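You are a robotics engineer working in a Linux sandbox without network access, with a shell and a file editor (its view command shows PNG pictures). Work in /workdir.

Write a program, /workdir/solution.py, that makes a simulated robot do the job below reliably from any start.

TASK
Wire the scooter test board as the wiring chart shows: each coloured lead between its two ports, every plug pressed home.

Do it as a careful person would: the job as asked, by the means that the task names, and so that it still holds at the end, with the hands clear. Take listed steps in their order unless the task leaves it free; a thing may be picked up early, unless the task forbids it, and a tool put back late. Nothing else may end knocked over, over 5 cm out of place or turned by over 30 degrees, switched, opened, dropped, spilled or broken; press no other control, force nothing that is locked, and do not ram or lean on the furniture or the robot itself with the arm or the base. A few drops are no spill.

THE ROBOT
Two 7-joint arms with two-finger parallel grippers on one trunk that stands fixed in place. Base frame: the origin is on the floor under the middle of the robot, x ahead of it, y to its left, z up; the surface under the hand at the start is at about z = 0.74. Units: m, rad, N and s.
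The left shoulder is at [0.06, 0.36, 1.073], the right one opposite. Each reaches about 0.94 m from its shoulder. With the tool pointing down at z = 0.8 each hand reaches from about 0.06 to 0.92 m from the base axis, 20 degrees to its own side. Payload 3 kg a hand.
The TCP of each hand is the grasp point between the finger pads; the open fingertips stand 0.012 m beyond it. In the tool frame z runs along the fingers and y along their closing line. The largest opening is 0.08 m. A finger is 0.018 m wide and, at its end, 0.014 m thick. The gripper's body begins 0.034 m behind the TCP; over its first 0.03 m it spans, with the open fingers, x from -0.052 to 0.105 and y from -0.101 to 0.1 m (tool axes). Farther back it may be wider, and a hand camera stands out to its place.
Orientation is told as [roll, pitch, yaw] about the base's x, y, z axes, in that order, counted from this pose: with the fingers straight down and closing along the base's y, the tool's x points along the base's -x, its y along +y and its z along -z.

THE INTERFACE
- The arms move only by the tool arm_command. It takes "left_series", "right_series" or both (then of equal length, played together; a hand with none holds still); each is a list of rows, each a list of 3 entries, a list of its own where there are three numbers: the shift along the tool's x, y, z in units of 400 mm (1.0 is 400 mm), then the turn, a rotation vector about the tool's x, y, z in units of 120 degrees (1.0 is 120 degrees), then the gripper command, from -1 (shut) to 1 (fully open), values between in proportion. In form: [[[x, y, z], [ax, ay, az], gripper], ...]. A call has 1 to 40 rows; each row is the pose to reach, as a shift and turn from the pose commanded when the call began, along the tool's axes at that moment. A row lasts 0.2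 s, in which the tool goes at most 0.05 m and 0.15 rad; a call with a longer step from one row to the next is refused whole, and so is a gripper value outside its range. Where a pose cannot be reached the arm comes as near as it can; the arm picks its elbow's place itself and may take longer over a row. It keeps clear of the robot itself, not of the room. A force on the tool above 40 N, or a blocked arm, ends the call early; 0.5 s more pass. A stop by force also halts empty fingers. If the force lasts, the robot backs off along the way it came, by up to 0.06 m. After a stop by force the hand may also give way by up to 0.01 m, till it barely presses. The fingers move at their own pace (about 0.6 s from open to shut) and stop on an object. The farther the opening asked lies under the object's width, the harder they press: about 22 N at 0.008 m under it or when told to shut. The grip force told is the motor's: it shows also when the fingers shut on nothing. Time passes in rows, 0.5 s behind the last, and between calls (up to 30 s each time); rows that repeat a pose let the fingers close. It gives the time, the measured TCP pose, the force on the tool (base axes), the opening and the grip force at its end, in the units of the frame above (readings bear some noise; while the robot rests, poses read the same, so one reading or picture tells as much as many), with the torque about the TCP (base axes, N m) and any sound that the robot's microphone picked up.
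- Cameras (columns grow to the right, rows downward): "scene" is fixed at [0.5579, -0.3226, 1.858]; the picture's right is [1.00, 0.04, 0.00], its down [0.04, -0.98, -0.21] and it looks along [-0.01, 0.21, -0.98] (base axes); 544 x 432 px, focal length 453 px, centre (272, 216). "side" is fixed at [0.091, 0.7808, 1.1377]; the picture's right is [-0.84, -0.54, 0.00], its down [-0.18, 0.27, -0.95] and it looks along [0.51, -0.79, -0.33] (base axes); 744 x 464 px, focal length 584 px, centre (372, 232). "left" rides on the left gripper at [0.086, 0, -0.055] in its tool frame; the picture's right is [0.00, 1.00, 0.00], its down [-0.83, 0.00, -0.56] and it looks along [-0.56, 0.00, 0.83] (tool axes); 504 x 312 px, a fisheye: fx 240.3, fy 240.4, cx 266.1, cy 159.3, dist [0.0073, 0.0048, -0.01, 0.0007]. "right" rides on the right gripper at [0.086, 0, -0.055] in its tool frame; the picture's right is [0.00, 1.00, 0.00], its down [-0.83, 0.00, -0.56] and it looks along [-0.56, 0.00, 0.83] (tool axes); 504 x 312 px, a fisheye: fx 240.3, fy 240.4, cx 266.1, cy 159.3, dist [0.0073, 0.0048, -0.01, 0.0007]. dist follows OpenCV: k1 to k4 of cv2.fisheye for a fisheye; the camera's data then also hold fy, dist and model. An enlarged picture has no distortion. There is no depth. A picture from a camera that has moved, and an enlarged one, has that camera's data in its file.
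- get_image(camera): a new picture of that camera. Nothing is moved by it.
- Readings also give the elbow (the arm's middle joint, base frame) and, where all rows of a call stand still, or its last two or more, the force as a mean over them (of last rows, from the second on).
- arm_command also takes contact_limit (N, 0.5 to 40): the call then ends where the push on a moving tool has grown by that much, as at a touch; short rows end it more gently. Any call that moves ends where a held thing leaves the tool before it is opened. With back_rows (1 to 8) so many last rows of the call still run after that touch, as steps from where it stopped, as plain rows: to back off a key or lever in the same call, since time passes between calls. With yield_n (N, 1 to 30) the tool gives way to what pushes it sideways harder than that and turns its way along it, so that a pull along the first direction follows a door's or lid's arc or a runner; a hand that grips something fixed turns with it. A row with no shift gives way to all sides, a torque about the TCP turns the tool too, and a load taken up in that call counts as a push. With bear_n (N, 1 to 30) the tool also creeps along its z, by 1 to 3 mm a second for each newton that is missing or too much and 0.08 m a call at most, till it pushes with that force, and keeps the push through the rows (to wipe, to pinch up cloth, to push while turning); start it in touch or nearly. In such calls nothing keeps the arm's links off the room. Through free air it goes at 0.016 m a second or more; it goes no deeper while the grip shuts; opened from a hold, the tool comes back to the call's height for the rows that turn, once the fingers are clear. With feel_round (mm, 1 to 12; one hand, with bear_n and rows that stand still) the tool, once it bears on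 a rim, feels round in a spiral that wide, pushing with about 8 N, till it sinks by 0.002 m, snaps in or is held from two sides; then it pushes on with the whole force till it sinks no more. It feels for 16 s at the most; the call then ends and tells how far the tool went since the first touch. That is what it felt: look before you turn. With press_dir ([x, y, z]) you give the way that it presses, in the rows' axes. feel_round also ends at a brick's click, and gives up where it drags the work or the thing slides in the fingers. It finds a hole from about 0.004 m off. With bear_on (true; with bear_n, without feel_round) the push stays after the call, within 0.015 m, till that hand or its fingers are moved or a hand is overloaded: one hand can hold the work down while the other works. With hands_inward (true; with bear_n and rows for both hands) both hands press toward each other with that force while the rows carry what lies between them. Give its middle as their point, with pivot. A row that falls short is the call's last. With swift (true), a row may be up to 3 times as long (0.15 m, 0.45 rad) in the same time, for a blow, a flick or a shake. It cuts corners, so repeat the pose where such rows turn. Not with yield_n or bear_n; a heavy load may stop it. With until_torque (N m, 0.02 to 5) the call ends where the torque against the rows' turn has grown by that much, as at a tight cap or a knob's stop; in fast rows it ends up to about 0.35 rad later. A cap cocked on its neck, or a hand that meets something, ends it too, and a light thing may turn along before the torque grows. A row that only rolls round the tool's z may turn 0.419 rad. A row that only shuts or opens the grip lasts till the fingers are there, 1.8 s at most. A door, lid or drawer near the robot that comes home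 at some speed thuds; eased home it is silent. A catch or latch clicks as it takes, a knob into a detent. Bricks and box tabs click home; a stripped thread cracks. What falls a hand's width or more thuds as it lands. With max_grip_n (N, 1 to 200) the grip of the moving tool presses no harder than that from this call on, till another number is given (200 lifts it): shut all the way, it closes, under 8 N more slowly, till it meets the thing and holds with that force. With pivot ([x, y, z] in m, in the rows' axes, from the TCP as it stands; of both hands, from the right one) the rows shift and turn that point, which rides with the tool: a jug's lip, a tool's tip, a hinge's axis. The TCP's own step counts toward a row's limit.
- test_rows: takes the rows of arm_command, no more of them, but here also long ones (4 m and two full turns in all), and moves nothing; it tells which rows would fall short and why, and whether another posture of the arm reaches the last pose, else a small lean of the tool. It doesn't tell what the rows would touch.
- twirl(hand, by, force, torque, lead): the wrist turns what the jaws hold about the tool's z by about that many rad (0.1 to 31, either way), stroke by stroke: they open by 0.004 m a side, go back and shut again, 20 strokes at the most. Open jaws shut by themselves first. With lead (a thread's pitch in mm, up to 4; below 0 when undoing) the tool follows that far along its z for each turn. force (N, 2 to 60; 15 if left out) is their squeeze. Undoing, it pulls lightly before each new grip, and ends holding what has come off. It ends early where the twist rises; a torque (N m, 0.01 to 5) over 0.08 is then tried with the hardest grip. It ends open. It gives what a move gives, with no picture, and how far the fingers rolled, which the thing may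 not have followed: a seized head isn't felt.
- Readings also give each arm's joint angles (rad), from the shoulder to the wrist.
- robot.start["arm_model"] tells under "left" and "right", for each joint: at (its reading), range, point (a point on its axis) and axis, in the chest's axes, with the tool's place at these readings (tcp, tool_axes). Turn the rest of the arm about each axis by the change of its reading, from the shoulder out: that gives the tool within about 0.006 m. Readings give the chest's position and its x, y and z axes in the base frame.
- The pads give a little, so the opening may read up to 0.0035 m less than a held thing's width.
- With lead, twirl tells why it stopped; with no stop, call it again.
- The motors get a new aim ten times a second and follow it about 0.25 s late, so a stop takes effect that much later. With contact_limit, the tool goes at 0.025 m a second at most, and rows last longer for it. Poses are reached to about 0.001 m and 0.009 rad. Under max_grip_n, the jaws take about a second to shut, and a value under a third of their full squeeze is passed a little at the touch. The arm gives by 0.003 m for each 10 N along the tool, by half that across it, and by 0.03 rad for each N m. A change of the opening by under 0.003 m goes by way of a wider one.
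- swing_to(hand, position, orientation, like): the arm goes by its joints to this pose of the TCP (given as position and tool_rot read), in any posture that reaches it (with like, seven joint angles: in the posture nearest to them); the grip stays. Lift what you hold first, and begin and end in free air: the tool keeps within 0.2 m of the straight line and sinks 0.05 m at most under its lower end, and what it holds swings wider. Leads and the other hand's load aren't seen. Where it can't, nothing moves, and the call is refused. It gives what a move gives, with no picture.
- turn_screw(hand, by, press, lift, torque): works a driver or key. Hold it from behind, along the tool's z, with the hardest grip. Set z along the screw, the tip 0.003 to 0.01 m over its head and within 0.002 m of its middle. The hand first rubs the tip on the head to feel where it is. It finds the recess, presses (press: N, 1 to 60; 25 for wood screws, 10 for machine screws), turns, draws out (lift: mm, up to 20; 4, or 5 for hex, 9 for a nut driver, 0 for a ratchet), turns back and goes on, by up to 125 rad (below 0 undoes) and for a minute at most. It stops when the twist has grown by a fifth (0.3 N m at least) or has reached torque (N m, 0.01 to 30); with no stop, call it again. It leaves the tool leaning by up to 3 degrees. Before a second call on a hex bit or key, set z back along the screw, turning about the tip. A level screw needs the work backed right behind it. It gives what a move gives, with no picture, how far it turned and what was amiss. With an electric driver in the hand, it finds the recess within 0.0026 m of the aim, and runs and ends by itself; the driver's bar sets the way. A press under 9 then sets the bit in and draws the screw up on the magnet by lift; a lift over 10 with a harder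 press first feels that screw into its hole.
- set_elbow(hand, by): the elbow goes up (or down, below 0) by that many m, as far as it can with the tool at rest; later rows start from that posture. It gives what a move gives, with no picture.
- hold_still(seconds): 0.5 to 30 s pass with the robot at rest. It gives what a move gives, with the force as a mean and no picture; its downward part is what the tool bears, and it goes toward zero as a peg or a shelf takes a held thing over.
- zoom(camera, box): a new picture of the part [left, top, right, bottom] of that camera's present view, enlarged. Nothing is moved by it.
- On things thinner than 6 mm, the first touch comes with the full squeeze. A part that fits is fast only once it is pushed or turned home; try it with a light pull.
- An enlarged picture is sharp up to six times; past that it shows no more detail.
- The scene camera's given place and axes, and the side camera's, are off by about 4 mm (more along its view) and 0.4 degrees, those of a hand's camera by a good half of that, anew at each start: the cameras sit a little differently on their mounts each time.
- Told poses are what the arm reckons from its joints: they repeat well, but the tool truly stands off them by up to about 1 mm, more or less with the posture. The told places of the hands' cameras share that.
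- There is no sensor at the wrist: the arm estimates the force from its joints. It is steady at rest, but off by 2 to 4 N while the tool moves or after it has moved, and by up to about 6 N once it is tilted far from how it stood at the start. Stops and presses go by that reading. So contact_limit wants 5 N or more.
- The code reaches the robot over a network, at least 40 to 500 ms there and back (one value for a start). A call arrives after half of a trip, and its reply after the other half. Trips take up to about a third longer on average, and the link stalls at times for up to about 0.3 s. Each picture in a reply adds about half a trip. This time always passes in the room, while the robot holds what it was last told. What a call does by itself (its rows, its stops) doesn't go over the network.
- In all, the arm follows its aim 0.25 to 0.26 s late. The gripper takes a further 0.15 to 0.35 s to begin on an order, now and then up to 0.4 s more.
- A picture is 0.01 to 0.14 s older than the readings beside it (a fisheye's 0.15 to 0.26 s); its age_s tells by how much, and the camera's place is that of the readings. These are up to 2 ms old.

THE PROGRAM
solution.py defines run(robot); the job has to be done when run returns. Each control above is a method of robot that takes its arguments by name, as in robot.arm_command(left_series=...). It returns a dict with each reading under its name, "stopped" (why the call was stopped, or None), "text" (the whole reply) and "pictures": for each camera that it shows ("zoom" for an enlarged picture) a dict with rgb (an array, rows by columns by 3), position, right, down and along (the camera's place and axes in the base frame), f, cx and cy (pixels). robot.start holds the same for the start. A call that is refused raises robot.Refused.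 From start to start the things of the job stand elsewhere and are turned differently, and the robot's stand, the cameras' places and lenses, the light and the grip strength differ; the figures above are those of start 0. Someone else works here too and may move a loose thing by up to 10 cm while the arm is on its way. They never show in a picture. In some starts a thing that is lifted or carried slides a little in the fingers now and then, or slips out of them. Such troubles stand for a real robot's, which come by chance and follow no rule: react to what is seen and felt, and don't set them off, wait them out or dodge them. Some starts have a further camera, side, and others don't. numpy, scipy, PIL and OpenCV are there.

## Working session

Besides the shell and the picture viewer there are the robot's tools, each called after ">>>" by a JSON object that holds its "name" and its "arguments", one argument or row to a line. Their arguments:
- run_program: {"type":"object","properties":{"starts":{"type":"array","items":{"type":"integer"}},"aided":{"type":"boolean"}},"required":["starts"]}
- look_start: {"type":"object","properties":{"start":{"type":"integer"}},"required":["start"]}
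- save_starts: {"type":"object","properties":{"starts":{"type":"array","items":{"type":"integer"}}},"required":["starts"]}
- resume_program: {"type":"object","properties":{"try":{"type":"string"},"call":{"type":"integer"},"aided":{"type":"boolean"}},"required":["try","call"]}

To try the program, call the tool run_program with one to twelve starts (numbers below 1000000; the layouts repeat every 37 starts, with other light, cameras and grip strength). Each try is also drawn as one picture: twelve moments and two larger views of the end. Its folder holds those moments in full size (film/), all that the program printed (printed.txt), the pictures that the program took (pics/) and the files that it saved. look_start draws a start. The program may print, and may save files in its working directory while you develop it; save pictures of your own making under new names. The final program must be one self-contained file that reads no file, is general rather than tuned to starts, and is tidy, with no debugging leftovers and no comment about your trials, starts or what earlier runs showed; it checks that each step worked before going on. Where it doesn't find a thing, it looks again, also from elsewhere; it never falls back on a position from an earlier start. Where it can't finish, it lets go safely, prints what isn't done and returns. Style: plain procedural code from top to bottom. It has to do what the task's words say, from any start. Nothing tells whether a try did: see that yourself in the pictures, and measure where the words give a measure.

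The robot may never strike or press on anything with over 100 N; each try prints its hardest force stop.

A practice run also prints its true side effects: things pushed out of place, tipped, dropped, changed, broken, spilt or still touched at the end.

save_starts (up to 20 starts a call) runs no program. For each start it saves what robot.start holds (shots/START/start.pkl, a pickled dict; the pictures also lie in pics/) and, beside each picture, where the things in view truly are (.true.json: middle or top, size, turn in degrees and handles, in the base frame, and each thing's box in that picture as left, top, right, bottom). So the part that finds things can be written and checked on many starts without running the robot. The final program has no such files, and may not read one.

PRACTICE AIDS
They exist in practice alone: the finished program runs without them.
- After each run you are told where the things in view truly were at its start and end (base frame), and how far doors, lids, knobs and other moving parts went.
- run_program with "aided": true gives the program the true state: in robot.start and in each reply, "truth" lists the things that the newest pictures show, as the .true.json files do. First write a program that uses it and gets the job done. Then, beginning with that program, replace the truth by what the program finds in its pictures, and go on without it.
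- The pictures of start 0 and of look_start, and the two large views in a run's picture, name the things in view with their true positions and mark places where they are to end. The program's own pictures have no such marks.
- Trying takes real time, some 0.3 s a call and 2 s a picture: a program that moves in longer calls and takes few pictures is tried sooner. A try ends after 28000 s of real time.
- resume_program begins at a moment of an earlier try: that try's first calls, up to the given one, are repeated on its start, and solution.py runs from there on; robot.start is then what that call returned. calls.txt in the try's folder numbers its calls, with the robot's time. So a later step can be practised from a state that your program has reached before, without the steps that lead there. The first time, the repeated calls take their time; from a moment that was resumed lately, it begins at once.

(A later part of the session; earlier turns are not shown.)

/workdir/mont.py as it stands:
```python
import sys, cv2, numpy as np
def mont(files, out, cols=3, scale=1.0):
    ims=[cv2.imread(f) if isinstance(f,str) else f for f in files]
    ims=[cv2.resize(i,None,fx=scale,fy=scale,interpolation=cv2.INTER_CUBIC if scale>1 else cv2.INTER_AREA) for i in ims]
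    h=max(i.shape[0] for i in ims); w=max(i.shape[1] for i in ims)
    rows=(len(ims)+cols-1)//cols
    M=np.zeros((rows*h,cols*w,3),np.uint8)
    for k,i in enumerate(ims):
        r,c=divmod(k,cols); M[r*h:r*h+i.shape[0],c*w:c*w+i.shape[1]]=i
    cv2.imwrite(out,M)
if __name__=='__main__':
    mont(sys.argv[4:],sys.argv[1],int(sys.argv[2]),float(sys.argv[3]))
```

```bash
cd /workdir; ls -R runs; cat runs/003_start0/calls.txt; head -c 1500 runs/003_start0/printed.txt; cat runs/003_start0/pics/*.json; python3 mont.py v/a.png 2 1 runs/003_start0/pics/*zoom*.png
```

```text
runs:
003_start0

runs/003_start0:
calls.txt
film
film.png
pics
printed.txt
solution.py

runs/003_start0/film:
00_0s.png
01_0s.png
02_7s.png
03_7s.png
04_7s.png
05_7s.png
06_14s.png
07_14s.png
08_14s.png
09_14s.png
10_17s.png
11_17s.png

runs/003_start0/pics:
000_left.json
000_left.png
000_right.json
000_right.png
000_scene.json
000_scene.png
000_side.json
000_side.png
003_zoom.json
003_zoom.png
004_zoom.json
004_zoom.png
005_zoom.json
005_zoom.png
008_zoom.json
008_zoom.png
010_zoom.json
010_zoom.png
012_zoom.json
012_zoom.png
016_zoom.json
016_zoom.png
1 1.6 s arm_command
2 3.6 s arm_command
3 3.6 s zoom
4 3.7 s zoom
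5 3.9 s zoom
6 7.0 s arm_command
7 7.1 s zoom
8 8.7 s arm_command
9 8.8 s zoom
10 11.8 s arm_command
11 11.9 s zoom
12 14.3 s arm_command
13 15.6 s arm_command
14 15.7 s zoom
15 17.1 s arm_command
[{'name': 'orange patch lead', 'centre': [0.646, 0.169, 0.743], 'corners': [[0.52, 0.166, 0.746], [0.52, 0.166, 0.746], [0.772, 0.172, 0.746], [0.772, 0.172, 0.746]], 'top_z': 0.746}, {'name': 'orange plug', 'centre': [0.499, 0.165, 0.746], 'size': [0.013, 0.013, 0.045], 'yaw': -88.0, 'tilt': 90, 'foot_top_z': [0.74, 0.753]}, {'name': 'orange plug', 'centre': [0.793, 0.173, 0.746], 'size': [0.013, 0.013, 0.045], 'yaw': -88.0, 'tilt': 90, 'foot_top_z': [0.74, 0.753]}, {'name': 'yellow patch lead', 'centre': [0.618, 0.204, 0.743], 'corners': [[0.492, 0.199, 0.746], [0.492, 0.199, 0.746], [0.744, 0.209, 0.746], [0.744, 0.209, 0.746]], 'top_z': 0.746}, {'name': 'yellow plug', 'centre': [0.471, 0.198, 0.746], 'size': [0.013, 0.013, 0.045], 'yaw': -88.0, 'tilt': 90, 'foot_top_z': [0.74, 0.753]}, {'name': 'yellow plug', 'centre': [0.765, 0.21, 0.746], 'size': [0.013, 0.013, 0.045], 'yaw': -88.0, 'tilt': 90, 'foot_top_z': [0.74, 0.753]}, {'name': 'purple patch lead', 'centre': [0.637, 0.26, 0.743], 'corners': [[0.511, 0.262, 0.746], [0.511, 0.262, 0.746], [0.763, 0.257, 0.746], [0.763, 0.257, 0.746]], 'top_z': 0.746}, {'name': 'purple plug', 'centre': [0.49, 0.262, 0.746], 'size': [0.013, 0.013, 0.045], 'yaw': -91.0, 'tilt': 90, 'foot_top_z': [0.74, 0.753]}, {'name': 'purple plug', 'centre': [0.784, 0.257, 0.746], 'size': [0.013, 0.013, 0.045], 'yaw': -91.0, 'tilt': 90, 'foot_top_z': [0.74, 0.753]}, {'name': 'brown patch lead', 'centre': [0.629, 0.314, 0.743], 'corners': [[0.503, 0.3{"position": [0.5873, 0.175, 1.0868], "right": [0.0004, 1.0, 0.0001], "down": [0.8268, -0.0004, 0.5625],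 "along": [0.5625, -0.0002, -0.8268], "f": 240.3, "cx": 266.1, "cy": 159.3, "fy": 240.4, "dist": [0.0073, 0.0048, -0.01, 0.0007], "model": "fisheye", "age_s": 0.23}{"position": [0.3735, -0.2584, 1.1335], "right": [-0.0034, 1.0, -0.0007], "down": [0.8264, 0.0031, 0.563], "along": [0.563, 0.0014, -0.8265], "f": 240.3, "cx": 266.1, "cy": 159.3, "fy": 240.4, "dist": [0.0073, 0.0048, -0.01, 0.0007], "model": "fisheye", "age_s": 0.228}{"position": [0.5579, -0.3226, 1.858], "right": [0.9993, 0.0387, 0.0], "down": [0.0378, -0.9764, -0.2125], "along": [-0.0082, 0.2123, -0.9772], "f": 452.7, "cx": 272.0, "cy": 216.0, "age_s": 0.107}{"position": [0.091, 0.7808, 1.1377], "right": [-0.8409, -0.5412, 0.0], "down": [-0.1767, 0.2745, -0.9452], "along": [0.5115, -0.7948, -0.3265], "f": 584.0, "cx": 372.0, "cy": 232.0, "age_s": 0.119}{"position": [0.5579, -0.3226, 1.858], "right": [0.9993, 0.0387, 0.0], "down": [0.0378, -0.9764, -0.2125], "along": [-0.0082, 0.2123, -0.9772], "f": 1894.2, "cx": 217.6, "cy": 408.5, "age_s": 0.064}{"position": [0.5579, -0.3226, 1.858], "right": [0.9993, 0.0387, 0.0], "down": [0.0378, -0.9764, -0.2125], "along": [-0.0082, 0.2123, -0.9772], "f": 1894.2, "cx": 217.6, "cy": 52.8, "age_s": 0.108}{"position": [0.091, 0.7808, 1.1377], "right": [-0.8409, -0.5412, 0.0], "down": [-0.1767, 0.2745, -0.9452], "along": [0.5115, -0.7948, -0.3265], "f": 1290.4, "cx": 509.0, "cy": 335.8, "age_s": 0.107}{"position": [0.5346, -0.0694, 1.0248], "right": [0.0005, 1.0, 0.0013], "down": [0.8274, -0.0011, 0.5616], "along": [0.5616, 0.0008, -0.8274], "f": 331.9, "cx": 254.5, "cy": 392.6, "age_s": 0.219}{"position": [0.5188, -0.0701, 0.9181], "right": [-0.0013, 1.0, -0.0046], "down": [0.3692, 0.0047, 0.9294], "along": [0.9294, -0.0005, -0.3692], "f": 331.9, "cx": 254.5, "cy": 392.6,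 "age_s": 0.22}{"position": [0.5727, -0.0679, 1.041], "right": [-0.0007, 1.0, -0.0011], "down": [0.9987, 0.0008, 0.0499], "along": [0.0499, -0.001, -0.9987], "f": 375.1, "cx": 254.4, "cy": 280.8, "age_s": 0.232}{"position": [0.3844, 0.2001, 0.8551], "right": [0.0009, 1.0, 0.003], "down": [0.827, -0.0025, 0.5621], "along": [0.5621, 0.0021, -0.827], "f": 642.3, "cx": 255.4, "cy": 297.4, "age_s": 0.216}
```

View /workdir/v/a.png

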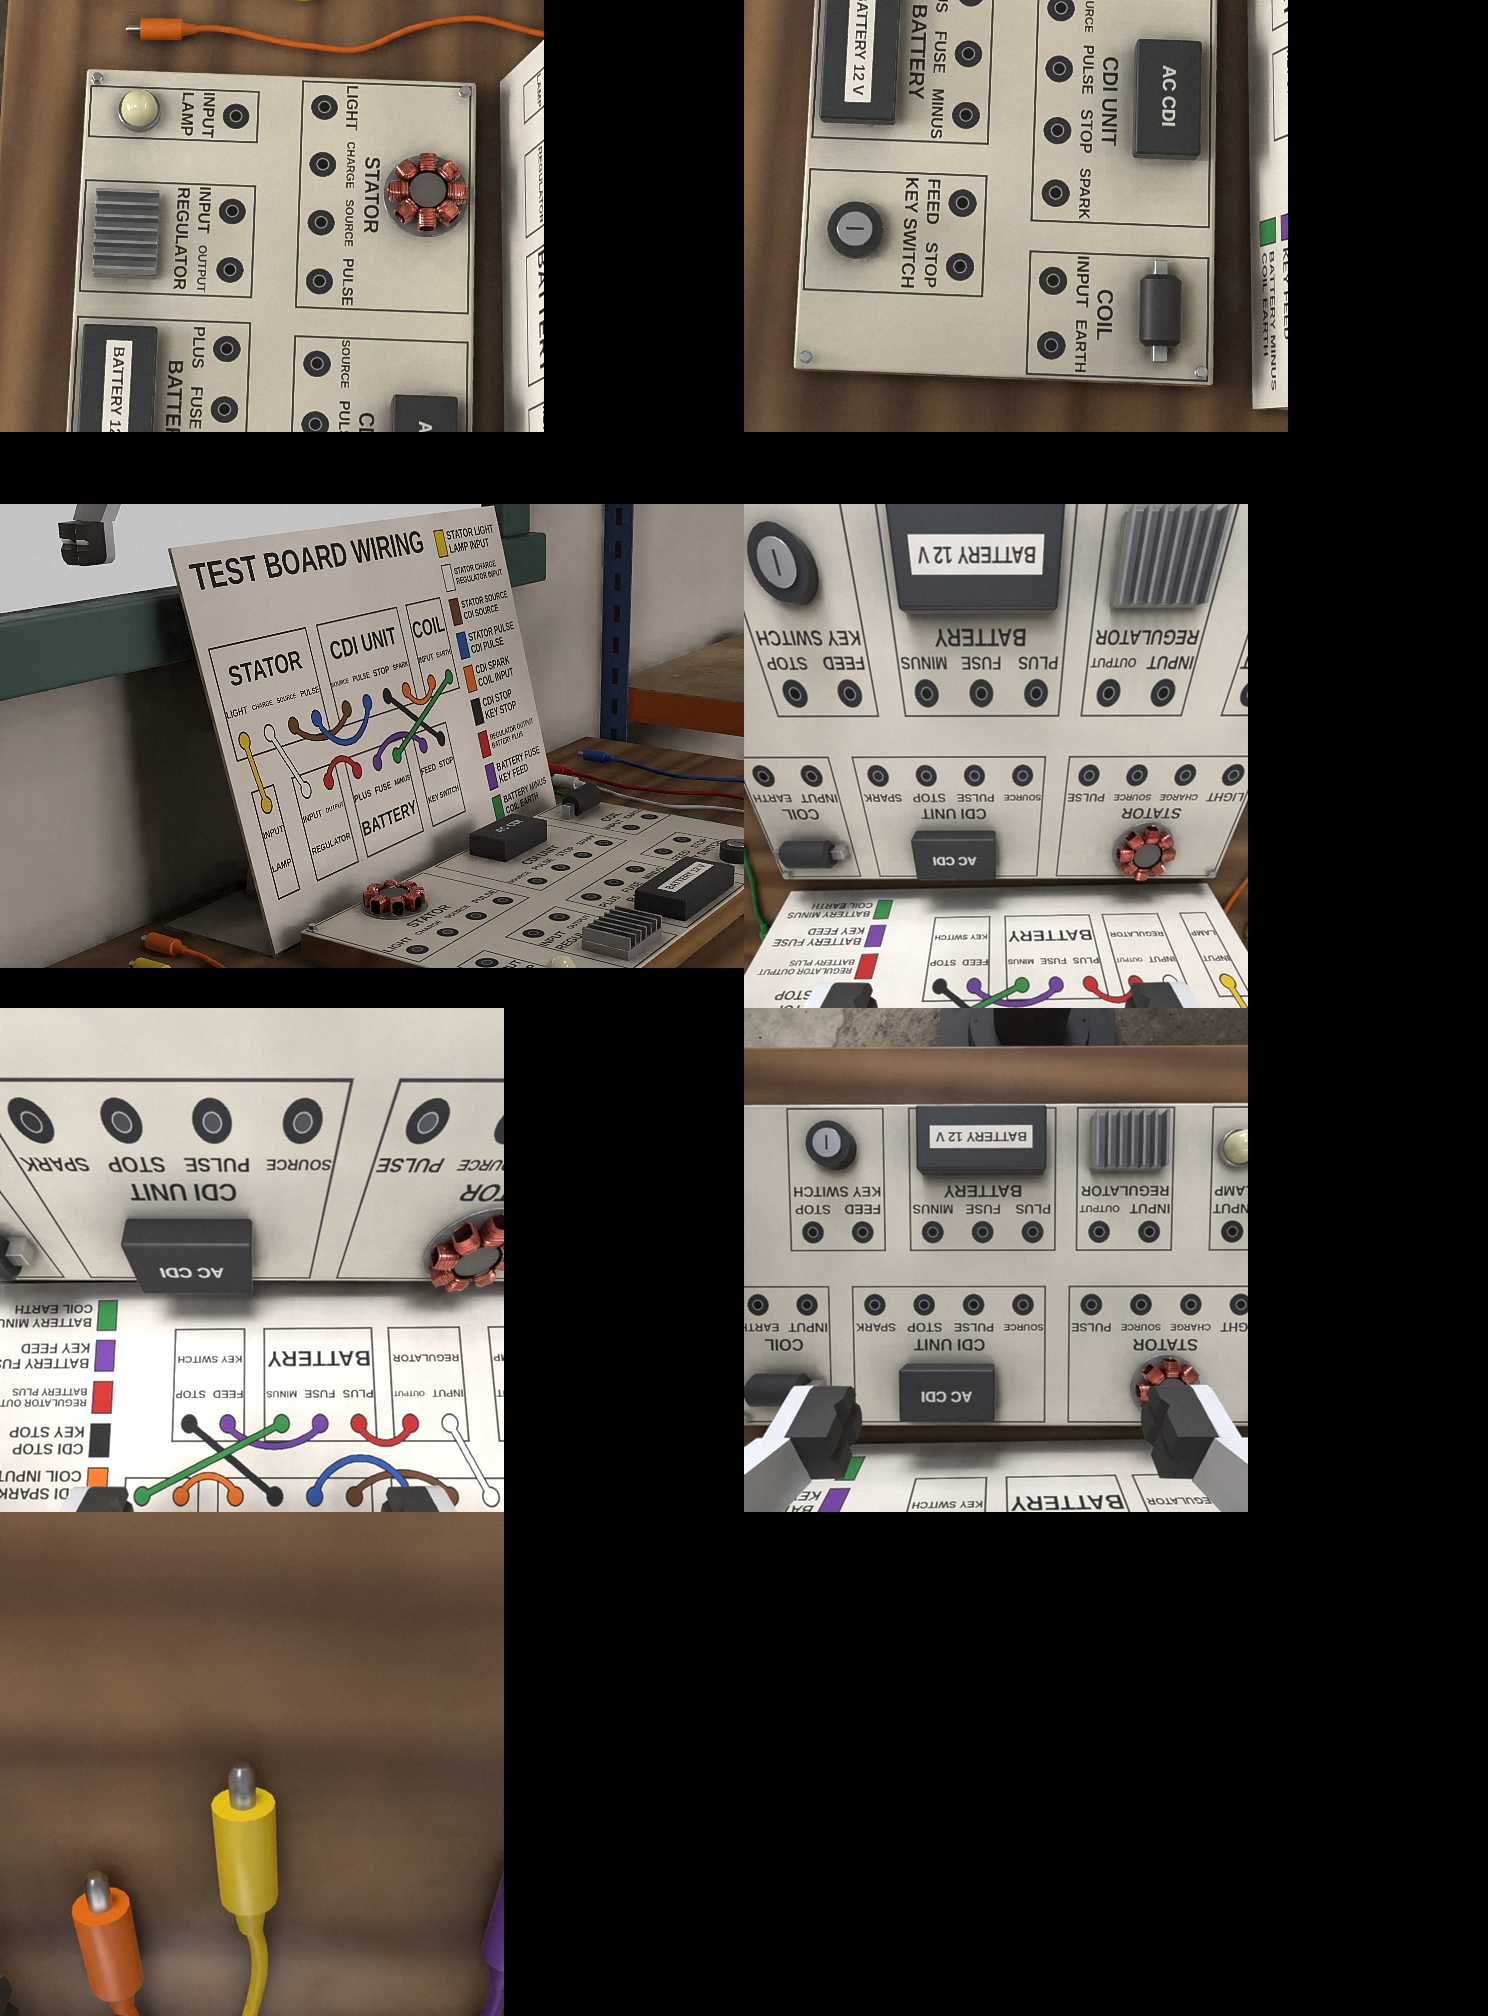

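```bash
cd /workdir; mkdir -p dev; cat > dev/lib0.py <<'E'
import numpy as np, cv2, time
from scipy.spatial.transform import Rotation as Rot
np.set_printoptions(precision=4,suppress=True,linewidth=200)
R0=np.diag([-1.,1,-1])
def rot(rpy): return Rot.from_euler('xyz',rpy).as_matrix()@R0
def rpy(R): return Rot.from_matrix(R@R0).as_euler('xyz')
def frame(z,x):
    z=np.array(z,float); z/=np.linalg.norm(z); x=np.array(x,float); x-=z*(x@z); x/=np.linalg.norm(x)
    return np.column_stack([x,np.cross(z,x),z])
cur={}; G={}; RB=[None]; LAST=[None]
def init(robot):
    s=robot.start; RB[0]=robot; LAST[0]=s
    for h in ('left','right'):
        cur[h]=(np.array(s[h+'_position']),rot(s[h+'_tool_rot'])); G[h]=s[h+'_width'] if s[h+'_grip_force']<3 else 0
def show(h,r,tag=''):
    print(tag,'t',r['time'],h,'p',r[h+'_position'],'rot',r[h+'_tool_rot'],'F',r[h+'_force'],'w',r[h+'_width'],'g',r[h+'_grip_force'],'stop',r['stopped'],[l for l in r['text'].split('\n') if not l.startswith(('left','right','time','chest'))])
def move(h,p=None,R=None,w=None,n=1,hold=0,tag='',**kw):
    p0,Ra=cur[h]
    if p is None: p=p0
    if R is None: R=Ra
    if w is not None: G[h]=w
    g=float(np.clip(G[h]/0.04-1,-1,1))
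    d=Ra.T@(np.array(p)-p0); rv=Rot.from_matrix(Ra.T@R).as_rotvec()
    n=int(max(n,np.ceil(np.linalg.norm(d)/0.045),np.ceil(np.linalg.norm(rv)/0.14)))
    rows=[[list(d*k/n/0.4),list(rv*k/n/np.radians(120)),g] for k in range(1,n+1)]
    rows+=[rows[-1]]*hold
    r=RB[0].arm_command(**{h+'_series':rows},**kw)
    cur[h]=(np.array(p,float),R)
    if r['stopped'] or np.linalg.norm(np.array(r[h+'_position'])-p)>0.004: cur[h]=(np.array(r[h+'_position']),rot(r[h+'_tool_rot']))
    show(h,r,tag); LAST[0]=r
    return r
def swing(h,p,R,**kw):
    r=RB[0].swing_to(hand=h,position=[float(x) for x in p],orientation=[float(x) for x in rpy(R)],**kw)
    cur[h]=(np.array(p,float),R); show(h,r,'swing'); print(r[h+'_joint angles']); LAST[0]=r
    return r
def proj(c,P):
    d=np.atleast_2d(P)-c['position']; x,y,z=d@c['right'],d@c['down'],d@c['along']
    if c.get('model')=='fisheye':
        r=np.hypot(x,y)+1e-12; th=np.arctan2(r,z); k=c['dist']; td=th*(1+k[0]*th**2+k[1]*th**4+k[2]*th**6+k[3]*th**8)
        return np.stack([c['cx']+c['f']*td*x/r,c['cy']+c['fy']*td*y/r],-1)
    return np.stack([c['cx']+c['f']*x/z,c['cy']+c['f']*y/z],-1)
def zoomat(cam,P,size):
    c=dict(RB[0].start['pictures'][cam]) if cam in RB[0].start.get('pictures',{}) else CAM0[cam]
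    if cam in ('left','right'):
        p,R=cur[cam]; c['position']=p+R@[0.086,0,-0.055]; c['right']=R@[0,1,0]; c['down']=R@[-0.827,0,-0.562]; c['along']=R@[-0.562,0,0.827]
    u,v=proj(c,np.array(P))[0]; h=size/2*c['f']/np.linalg.norm(np.array(P)-c['position'])
    H,W=c['rgb'].shape[:2]
    b=[int(max(0,u-h)),int(max(0,v-h)),int(min(W,u+h)),int(min(H,v+h))]
    try: return RB[0].zoom(camera=cam,box=b)['pictures']['zoom']
    except RB[0].Refused as e: print('zoom refused',b,e)
E
cat > dev/e1.py <<'E'
def run(robot):
    init(robot)
    move('left',[0.55,0.3,1.05],R0)
    move('right',[0.5,-0.1,1.0],R0)
    # left camera looks at the right hand from its side
    def look(cp,dirv,up):
        a=np.array(dirv,float);a/=np.linalg.norm(a); d=np.array(up,float); d-=a*(a@d); d/=np.linalg.norm(d)
        # d = picture down
        C=np.column_stack([np.cross(d,a),d,a]); T=np.column_stack([[0,1,0],[-0.827,0,-0.562],[-0.562,0,0.827]])
        R=Rot.from_matrix(C@T.T).as_matrix(); return np.array(cp)-R@[0.086,0,-0.055],R
    p,R=look([0.5,0.2,1.03],[0,-1,-0.05],[0,0,1])
    swing('left',p,R)
    robot.get_image(camera='left')
    zoomat('left',[0.47,-0.1,1.05],0.25)
    move('right',[0.5,-0.02,1.02],rot([0,0,0.8]))
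    zoomat('left',cur['right'][0]-cur['right'][1][:,1]*0.04,0.05)
    move('right',[0.5,-0.02,1.02],rot([0,0,1.57]),w=0.013)
    zoomat('left',cur['right'][0]+[0,0,0.01],0.08)
    zoomat('left',cur['right'][0]+[0,0,0.04],0.25)
    move('right',[0.5,-0.02,1.02],rot([1.0,0,0]),w=0.013)
    zoomat('left',cur['right'][0],0.06)
    zoomat('right',cur['right'][0],0.06)
    move('right',w=0.08)
    zoomat('right',cur['right'][0]+cur['right'][1][:,1]*0.04,0.05)
E
cat dev/lib0.py dev/e1.py > solution.py; python3 mont.py v/b.png 6 0.5 shots/{1,2,3,4,5,6,7,8,9,10,11,12,13,14,15,16,17,18,19,20,21,22,23,24,25,26,27,28,29,30,31,32,33,34,35,36}/pics/000_scene.png; ls shots/*/pics/000_side.png | wc -l
```

```text
37
```

>>> {"name": "run_program", "arguments": {
  "starts": [0]
}}

```text
start 0: the program ran to its end; ended at 16 s after 15 calls; force stops 0; side effects: none; picture: runs/004_start0/film.png
truly, at the start (base frame, m): orange patch lead middle [0.646, 0.169, 0.743]; orange plug middle [0.499, 0.165, 0.746], turned -88.0 degrees; orange plug middle [0.793, 0.173, 0.746], turned -88.0 degrees; yellow patch lead middle [0.618, 0.204, 0.743]; yellow plug middle [0.471, 0.198, 0.746], turned -88.0 degrees; yellow plug middle [0.765, 0.21, 0.746], turned -88.0 degrees; purple patch lead middle [0.637, 0.26, 0.743]; purple plug middle [0.49, 0.262, 0.746], turned -91.0 degrees; purple plug middle [0.784, 0.257, 0.746], turned -91.0 degrees; brown patch lead middle [0.629, 0.314, 0.743]; brown plug middle [0.481, 0.32, 0.746], turned -92.0 degrees; brown plug middle [0.776, 0.308, 0.746], turned -92.0 degrees; black patch lead middle [0.625, 0.378, 0.743]; black plug middle [0.479, 0.388, 0.746], turned -94.0 degrees; black plug middle [0.772, 0.368, 0.746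], turned -94.0 degrees; green patch lead middle [0.638, -0.321, 0.743]
truly, at the end (base frame, m): orange patch lead middle [0.646, 0.169, 0.743]; orange plug middle [0.499, 0.165, 0.746], turned -88.0 degrees; orange plug middle [0.793, 0.173, 0.746], turned -88.0 degrees; yellow patch lead middle [0.618, 0.204, 0.743]; yellow plug middle [0.471, 0.198, 0.746], turned -88.0 degrees; yellow plug middle [0.765, 0.21, 0.746], turned -88.0 degrees; purple patch lead middle [0.637, 0.26, 0.743]; purple plug middle [0.49, 0.262, 0.746], turned -91.0 degrees; purple plug middle [0.784, 0.257, 0.746], turned -91.0 degrees; brown patch lead middle [0.629, 0.314, 0.743]; brown plug middle [0.481, 0.32, 0.746], turned -92.0 degrees; brown plug middle [0.776, 0.308, 0.746], turned -92.0 degrees; black patch lead middle [0.625, 0.378, 0.743]; black plug middle [0.479, 0.388, 0.746], turned -94.0 degrees; black plug middle [0.772, 0.368, 0.746], turned -94.0 degrees; green patch lead middle [0.638, -0.321, 0.743]
 t 1.4 left p [0.55, 0.2997, 1.0491] rot [-0.002, -0.004, -0.001] F [1.8, -0.8, -0.8] w 0.0799 g 0.1 stop None []
 t 3.0 right p [0.4996, -0.0999, 0.9996] rot [-0.004, 0.0, 0.004] F [-1.0, -1.2, 0.3] w 0.0799 g 0.0 stop None []
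swing t 6.6 left p [0.5004, 0.1046, 1.0656] rot [-0.002, -0.925, -1.566] F [2.8, 1.3, -2.5] w 0.0799 g 0.1 stop None []
[0.475, -0.173, -0.162, 2.424, 1.155, 0.944, -2.012]
 t 8.6 right p [0.4999, -0.0195, 1.0201] rot [0.004, -0.002, 0.803] F [-1.6, -1.3, -0.8] w 0.0799 g 0.0 stop None []
 t 10.4 right p [0.5002, -0.0203, 1.0202] rot [0.004, -0.002, 1.574] F [-2.3, -1.2, 0.4] w 0.0126 g 0.0 stop None []
 t 13.8 right p [0.5004, -0.0207, 1.0201] rot [1.002, 0.002, -0.002] F [0.4, -2.0, -0.7] w 0.0126 g 0.1 stop None []
 t 15.6 right p [0.5, -0.0204, 1.0202] rot [1.0, 0.004, -0.002] F [0.1, -2.0, -0.4] w 0.0799 g 0.1 stop None []
```

View /workdir/v/b.png

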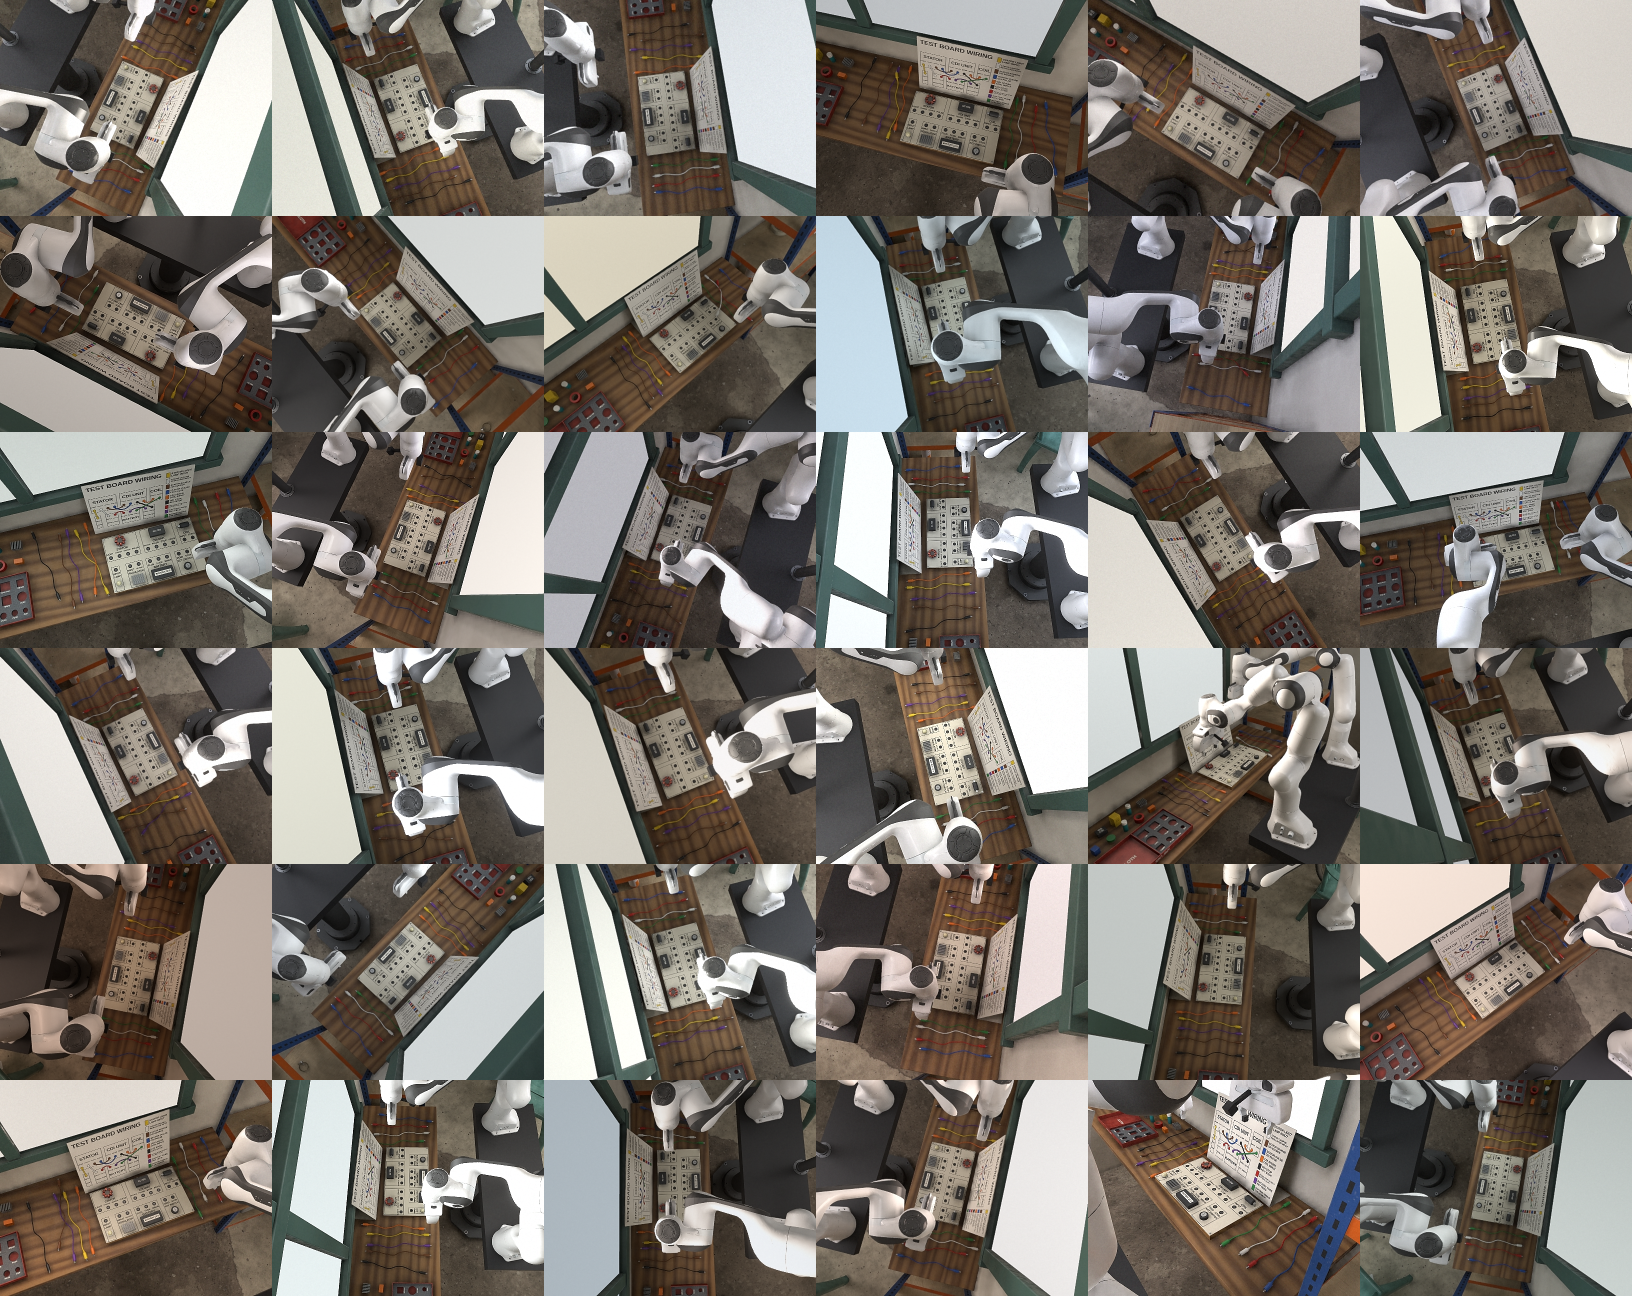

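```bash
cd /workdir; python3 mont.py v/a.png 3 1 $(ls runs/004_start0/pics/*.png | grep -v 000_)
```

```text
(no output)
```

View /workdir/v/a.png

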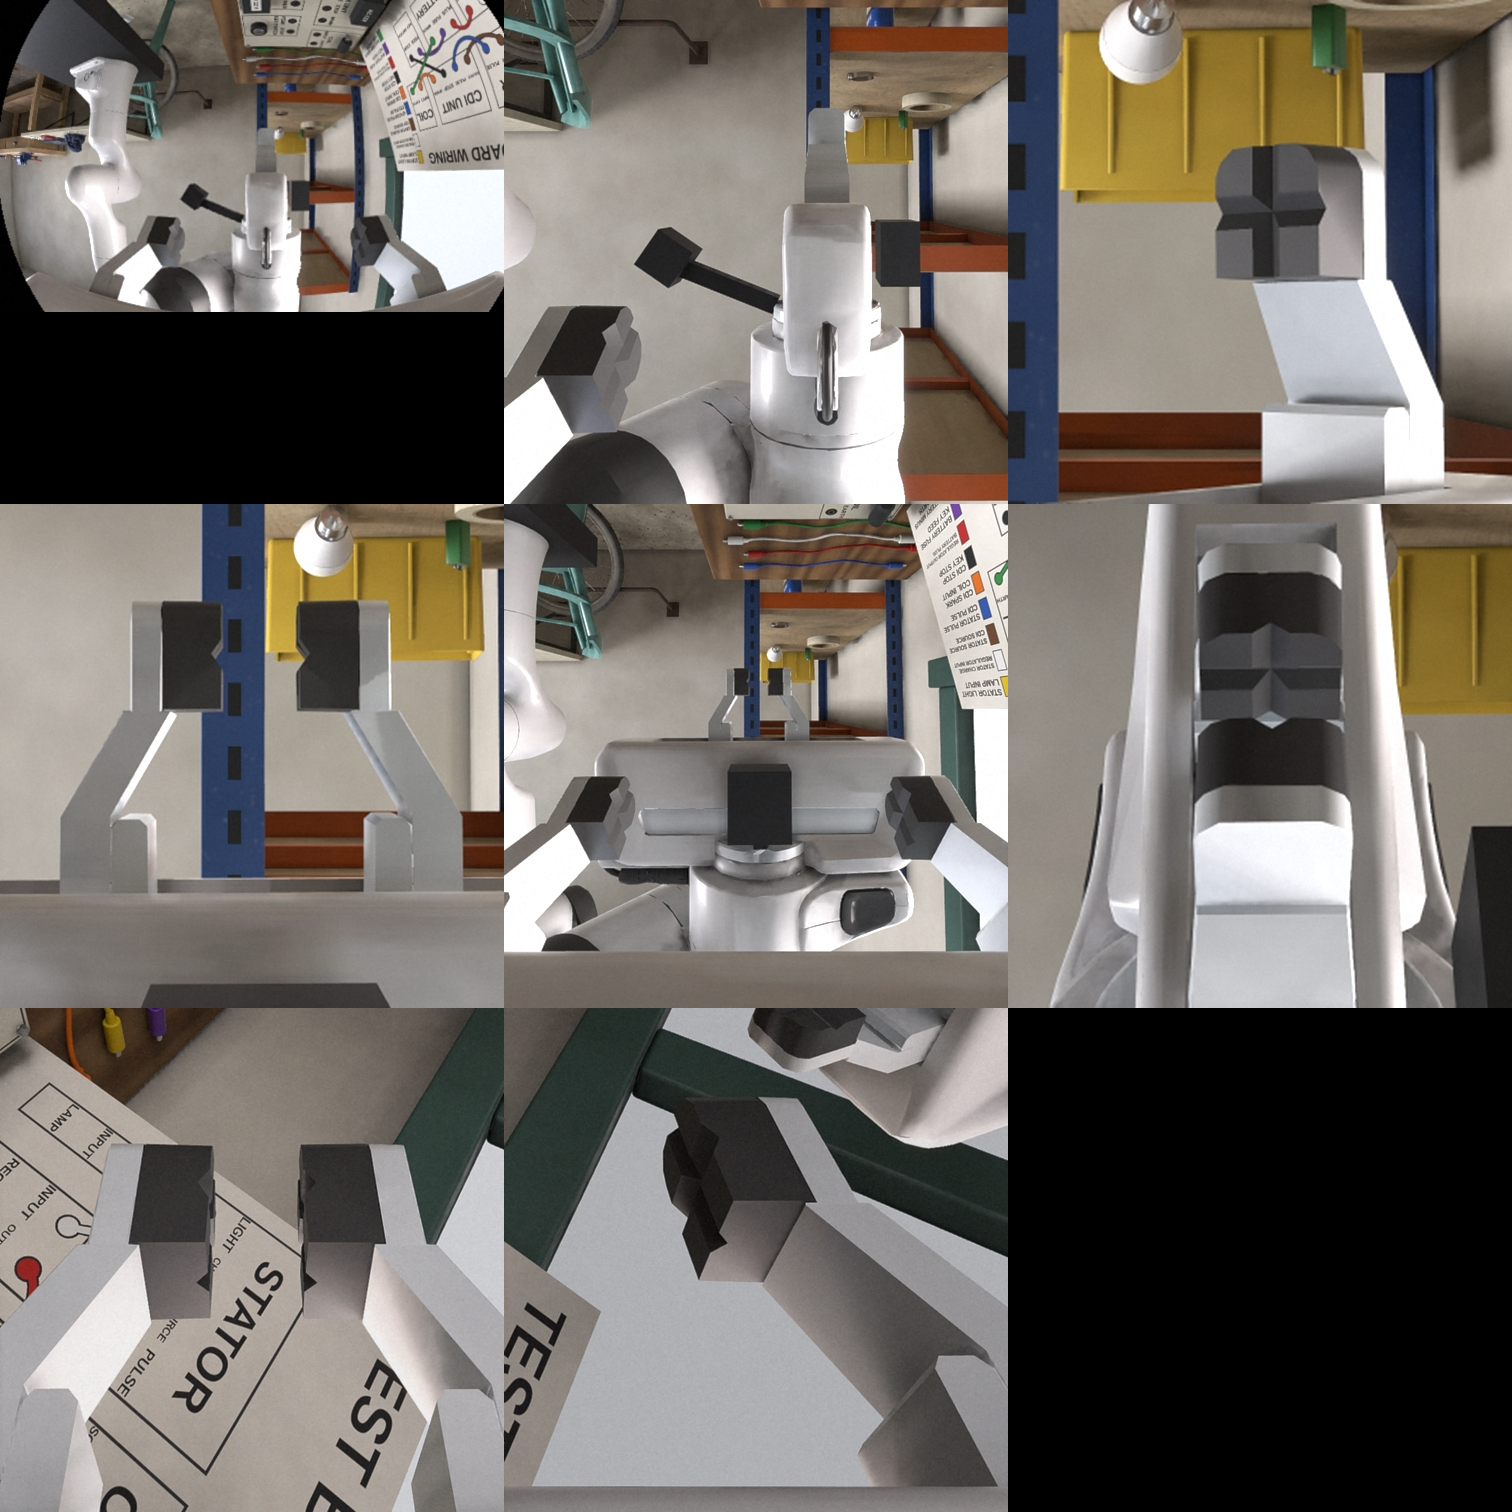

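```bash
cd /workdir; cat > util.py <<'E'
import json, cv2, numpy as np
np.set_printoptions(precision=4,suppress=True,linewidth=200)
def load(f):
    f=f[:-4] if f.endswith('.png') else f
    c=json.load(open(f+'.json'))
    for k in ('position','right','down','along','dist'):
        if k in c: c[k]=np.array(c[k],float)
    c['rgb']=cv2.imread(f+'.png')[:,:,::-1].copy()
    return c
def rays(c,uv):
    uv=np.atleast_2d(np.array(uv,float)); x=(uv[:,0]-c['cx'])/c['f']; y=(uv[:,1]-c['cy'])/c.get('fy',c['f'])
    if c.get('model')=='fisheye':
        td=np.hypot(x,y)+1e-12; th=td.copy(); k=c['dist']
        for _ in range(8): th=td/(1+k[0]*th**2+k[1]*th**4+k[2]*th**6+k[3]*th**8)
        d=np.stack([np.sin(th)*x/td,np.sin(th)*y/td,np.cos(th)],-1)
    else: d=np.stack([x,y,np.ones_like(x)],-1)
    d=d@np.array([c['right'],c['down'],c['along']]); return d/np.linalg.norm(d,axis=1,keepdims=True)
def hit(c,uv,val,ax=2):
    d=rays(c,uv); return c['position']+d*((val-c['position'][ax])/d[:,ax])[:,None]
def proj(c,P):
    d=np.asarray(P,float)-c['position']; x,y,z=d@c['right'],d@c['down'],d@c['along']
    if c.get('model')=='fisheye':
        r=np.hypot(x,y)+1e-12; th=np.arctan2(r,z); k=c['dist']; td=th*(1+k[0]*th**2+k[1]*th**4+k[2]*th**6+k[3]*th**8)
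        return np.stack([c['cx']+c['f']*td*x/r,c['cy']+c['fy']*td*y/r],-1)
    return np.stack([c['cx']+c['f']*x/z,c['cy']+c['f']*y/z],-1)
def tri(obs):
    A=np.zeros((3,3));b=np.zeros(3)
    for c,uv in obs:
        d=rays(c,uv)[0]; M=np.eye(3)-np.outer(d,d); A+=M; b+=M@c['position']
    return np.linalg.solve(A,b)
def ortho(c,o,u,v,w,h,res):
    a,b=np.meshgrid(np.arange(w)*res,np.arange(h)*res)
    P=np.array(o)+a[...,None]*np.array(u)+b[...,None]*np.array(v)
    m=proj(c,P).astype(np.float32)
    return cv2.remap(c['rgb'],m[...,0],m[...,1],cv2.INTER_LINEAR)
E
ls runs/004_start0/pics; python3 - <<'E'
from util import *
import glob
fs=[f for f in sorted(glob.glob('runs/004_start0/pics/*.png')) if '000_' not in f]
c=load(fs[1])
for n,uv,y in [('tip',(822,110),-0.05),('body fl',(786,205),-0.01),('body fr',(868,205),-0.01),('box',(920,222),-0.087),('box2',(920,286),-0.087),('cam a',(636,263),-0.09),('cam b',(663,228),-0.09),('cam c',(700,250),-0.09),('cam d',(672,287),-0.09),('link7 l',(752,335),-0.1),('link7 r',(905,335),-0.1)]:
    p=hit(c,(uv[0]-504,uv[1]),y,1)[0]-[0.5,-0.1,1.0]; print(n,p*[-1,1,-1])
c=load(fs[3])
for n,uv in [('tipL',(133,602)),('padL',(222,602)),('padL base',(222,711)),('tipR',(390,602)),('knuckle',(62,818)),('knuckleR',(462,818)),('body',(260,893))]:
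    p=hit(c,(uv[0],uv[1]-504),-0.011,1)[0]-[0.5,-0.02,1.02]; print(n,p*[-1,1,-1])
d='runs/003_start0/pics/'
a=load(d+'008_zoom');b=load(d+'012_zoom');e=load(d+'010_zoom')
print(tri([(a,(1022-744,775-504)),(b,(1022-744,1304-1008)),(e,(302,1120-1008))]))
print(tri([(a,(877-744,775-504)),(b,(874-744,1304-1008)),(e,(31,1120-1008))]))
print(tri([(a,(1035-744,692-504)),(b,(1032-744,1232-1008))]))
print('chart',tri([(a,(940-744,986-504)),(e,(189,1423-1008))]),tri([(a,(1089-744,983-504)),(e,(358,1423-1008))]),tri([(a,(884-744,909-504)),(e,(107,1316-1008))]))
E
```

```text
000_left.json
000_left.png
000_right.json
000_right.png
000_scene.json
000_scene.png
000_side.json
000_side.png
005_left.json
005_left.png
006_zoom.json
006_zoom.png
008_zoom.json
008_zoom.png
010_zoom.json
010_zoom.png
011_zoom.json
011_zoom.png
014_zoom.json
014_zoom.png
015_zoom.json
015_zoom.png
017_zoom.json
017_zoom.png
tip [0.0014 0.05   0.0139]
body fl [ 0.016   0.09   -0.0326]
body fr [-0.0178  0.09   -0.0325]
box [-0.0536  0.013  -0.0428]
box2 [-0.0534  0.013  -0.0785]
cam a [ 0.1065  0.01   -0.0663]
cam b [ 0.0916  0.01   -0.0466]
cam c [ 0.0705  0.01   -0.059 ]
cam d [ 0.0859  0.01   -0.0797]
link7 l [ 0.042 -0.    -0.109]
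link7 r [-0.0469 -0.     -0.1089]
tipL [0.0188 0.009  0.0136]
padL [0.0048 0.009  0.0137]
padL base [ 0.0047  0.009  -0.0036]
tipR [-0.0217  0.009   0.0137]
knuckle [ 0.0297  0.009  -0.0204]
knuckleR [-0.0329  0.009  -0.0202]
body [-0.0013  0.009  -0.032 ]
[ 0.5976 -0.0517  0.7709]
[ 0.598  -0.1583  0.7701]
[ 0.5457 -0.0449  0.7724]
chart [ 0.7407 -0.1158  0.8471] [0.7368 0.0014 0.8477] [ 0.7191 -0.1768  0.7734]
```

```bash
cd /workdir; cat >> dev/lib0.py <<'E'
TC=np.column_stack([[0,1,0],[-0.827,0,-0.562],[-0.562,0,0.827]])
def look(cp,target,up=(0,0,1)):
    a=np.array(target,float)-cp;a/=np.linalg.norm(a); d=np.array(up,float); d-=a*(a@d); d/=np.linalg.norm(d)
    R=Rot.from_matrix(np.column_stack([np.cross(d,a),d,a])@TC.T).as_matrix(); return np.array(cp)-R@[0.086,0,-0.055],R
E
cat > dev/e1.py <<'E'
def run(robot):
    init(robot); t0=time.time()
    p,R=look([0.45,-0.05,0.87],[0.47,0.26,0.83])
    swing('right',p,R)
    P=np.array([0.49,0.262,0.7465]); d=np.array([-1,0.02,0]); d/=np.linalg.norm(d)
    # purple: hold by the cable 2 cm behind the plug
    R=frame([0,0,-1],d)
    q=np.array([0.527,0.262,0.7535])
    move('left',q+[0,0,0.1],R,w=0.03)
    move('left',q+[0,0,0.02],R)
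    move('left',q,R,contact_limit=8)
    robot.get_image(camera='left')
    move('left',w=0,hold=4)
    move('left',q+[0,0,0.12],R,hold=3)
    zoomat('right',cur['left'][0]+[0.05,0,-0.03],0.3)
    move('left',q+[0,0,0.12],frame([0.7,0,-0.7],d),hold=3)
    zoomat('right',cur['left'][0]+[0.05,0,-0.03],0.3)
    move('left',q+[0,0,0.12],frame([-0.7,0,-0.7],d),hold=3)
    zoomat('right',cur['left'][0]+[0.05,0,-0.03],0.3)
    move('left',q+[0,0,0.005],R)
    move('left',w=0.03,hold=2)
    move('left',q+[0,0,0.1])
    # yellow: hold by the plug, leaning
    d=np.array([-1,-0.035,0]); d/=np.linalg.norm(d); a=np.radians(45)
    R=frame(d*np.sin(a)-[0,0,np.cos(a)],d)
    q=np.array([0.471,0.198,0.7555])-d*0.009
    move('left',q+[0,0,0.05],R,w=0.03)
    zoomat('left',q,0.1)
    move('left',q+[0,0,0.008],R)
    move('left',q,R,contact_limit=8)
    zoomat('right',cur['left'][0]+[0.03,0,0.03],0.2)
    move('left',w=0,hold=4)
    zoomat('left',q,0.07)
    move('left',q+[0,0,0.1],R,hold=3)
    move('left',q+[0,0,0.1],frame([0,0,-1],d),hold=3)
    zoomat('right',cur['left'][0]+[0.0,0,0.0],0.15)
    zoomat('left',cur['left'][0],0.08)
    print(time.time()-t0)
E
cat dev/lib0.py dev/e1.py > solution.py
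```

```text
(no output)
```

>>> {"name": "run_program", "arguments": {
  "starts": [0],
  "aided": true
}}

```text
start 0: the program ran to its end; ended at 36 s after 26 calls; force stops 0; side effects: tb yellow lead a is still touched; picture: runs/005_start0/film.png
truly, at the start (base frame, m): orange patch lead middle [0.646, 0.169, 0.743]; orange plug middle [0.499, 0.165, 0.746], turned -88.0 degrees; orange plug middle [0.793, 0.173, 0.746], turned -88.0 degrees; yellow patch lead middle [0.618, 0.204, 0.743]; yellow plug middle [0.471, 0.198, 0.746], turned -88.0 degrees; yellow plug middle [0.765, 0.21, 0.746], turned -88.0 degrees; purple patch lead middle [0.637, 0.26, 0.743]; purple plug middle [0.49, 0.262, 0.746], turned -91.0 degrees; purple plug middle [0.784, 0.257, 0.746], turned -91.0 degrees; brown patch lead middle [0.629, 0.314, 0.743]; brown plug middle [0.481, 0.32, 0.746], turned -92.0 degrees; brown plug middle [0.776, 0.308, 0.746], turned -92.0 degrees; black patch lead middle [0.625, 0.378, 0.743]; black plug middle [0.479, 0.388, 0.746], turned -94.0 degrees; black plug middle [0.772, 0.368, 0.746], turned -94.0 degrees; green patch lead middle [0.638, -0.321, 0.743]
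truly, at the end (base frame, m): orange patch lead middle [0.646, 0.168, 0.743]; orange plug middle [0.499, 0.164, 0.746], turned -91.0 degrees; orange plug middle [0.793, 0.173, 0.747], turned -89.0 degrees; yellow patch lead middle [0.606, 0.202, 0.825]; yellow plug middle [0.479, 0.199, 0.842], turned -86.0 degrees; yellow plug middle [0.732, 0.208, 0.752], turned -89.0 degrees; purple patch lead middle [0.634, 0.276, 0.743]; purple plug middle [0.489, 0.262, 0.747], turned -87.0 degrees; purple plug middle [0.774, 0.258, 0.747], turned -112.0 degrees; brown patch lead middle [0.629, 0.314, 0.743]; brown plug middle [0.481, 0.32, 0.746], turned -92.0 degrees; brown plug middle [0.776, 0.308, 0.746], turned -92.0 degrees; black patch lead middle [0.625, 0.378, 0.743]; black plug middle [0.479, 0.388, 0.746], turned -94.0 degrees; black plug middle [0.772, 0.368, 0.746], turned -94.0 degrees; green patch lead middle [0.638, -0.321, 0.743]
swing t 4.2 right p [0.4561, 0.0481, 0.8981] rot [-0.002, -0.85, 1.51] F [-1.5, 0.0, 0.7] w 0.0799 g 0.0 stop None []
[0.867, 0.264, -0.133, 2.302, 1.756, 0.586, -2.335]
 t 5.9 left p [0.5265, 0.2618, 0.8534] rot [-0.004, -0.003, -0.019] F [1.9, -1.7, -0.8] w 0.0295 g 0.1 stop None []
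 t 7.0 left p [0.5271, 0.2627, 0.7736] rot [-0.002, 0.0, -0.019] F [0.9, 0.3, -1.3] w 0.0295 g 0.0 stop None []
 t 8.4 left p [0.5272, 0.2619, 0.7539] rot [-0.002, -0.002, -0.019] F [0.7, -0.6, 0.6] w 0.0295 g 0.0 stop None []
 t 10.3 left p [0.5269, 0.2617, 0.753] rot [-0.002, -0.002, -0.019] F [0.6, -0.6, 0.4] w 0.0029 g 22.5 stop None []
 t 12.1 left p [0.5266, 0.2623, 0.8732] rot [-0.002, -0.002, -0.019] F [2.4, -0.8, -1.1] w 0.0029 g 21.5 stop None []
 t 17.0 left p [0.527, 0.2624, 0.8736] rot [0.033, -0.786, -0.04] F [1.2, -3.0, 0.2] w 0.0029 g 21.9 stop None []
 t 20.6 left p [0.5264, 0.2622, 0.8733] rot [-0.028, 0.787, -0.036] F [2.3, -0.8, -1.7] w 0.0029 g 21.9 stop None []
 t 22.6 left p [0.5268, 0.263, 0.7585] rot [-0.004, -0.003, -0.021] F [0.3, -1.1, -0.5] w 0.0029 g 21.8 stop None []
 t 24.3 left p [0.5269, 0.2624, 0.7586] rot [-0.004, -0.002, -0.021] F [0.6, -0.6, -0.7] w 0.0299 g 0.0 stop None []
 t 25.5 left p [0.5269, 0.262, 0.8532] rot [-0.004, -0.003, -0.021] F [0.8, -1.1, -1.2] w 0.0299 g 0.0 stop None []
 t 27.4 left p [0.4798, 0.1985, 0.8055] rot [-0.002, 0.787, 0.035] F [1.5, -0.5, -1.6] w 0.0299 g 0.0 stop None []
 t 28.3 left p [0.4804, 0.1982, 0.7632] rot [-0.003, 0.789, 0.035] F [0.4, -0.1, -0.7] w 0.0299 g 0.1 stop None []
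 t 29.2 left p [0.4798, 0.1989, 0.7568] rot [-0.003, 0.785, 0.035] F [-0.1, 0.7, 2.6] w 0.0295 g 0.1 stop None []
 t 31.2 left p [0.4801, 0.1984, 0.7554] rot [-0.003, 0.785, 0.035] F [0.3, 0.0, -1.0] w 0.0119 g 21.8 stop None []
 t 33.1 left p [0.4801, 0.1991, 0.8553] rot [-0.003, 0.785, 0.035] F [0.7, 0.4, -3.5] w 0.0119 g 22.0 stop None []
 t 35.5 left p [0.4799, 0.1987, 0.8552] rot [-0.003, 0.002, 0.033] F [0.9, -1.2, -1.6] w 0.0119 g 22.1 stop None []
51.2545530796051
```

```bash
cd /workdir; cat > last.sh <<'E'
#!/bin/bash
d=$(ls -d runs/* | tail -1); echo $d
python3 mont.py v/a.png ${1:-3} ${2:-1} $(ls $d/pics/*.png | grep -v /000_ | tail -${3:-100})
E
chmod +x last.sh; ./last.sh 3 0.9
```

```text
runs/005_start0
```

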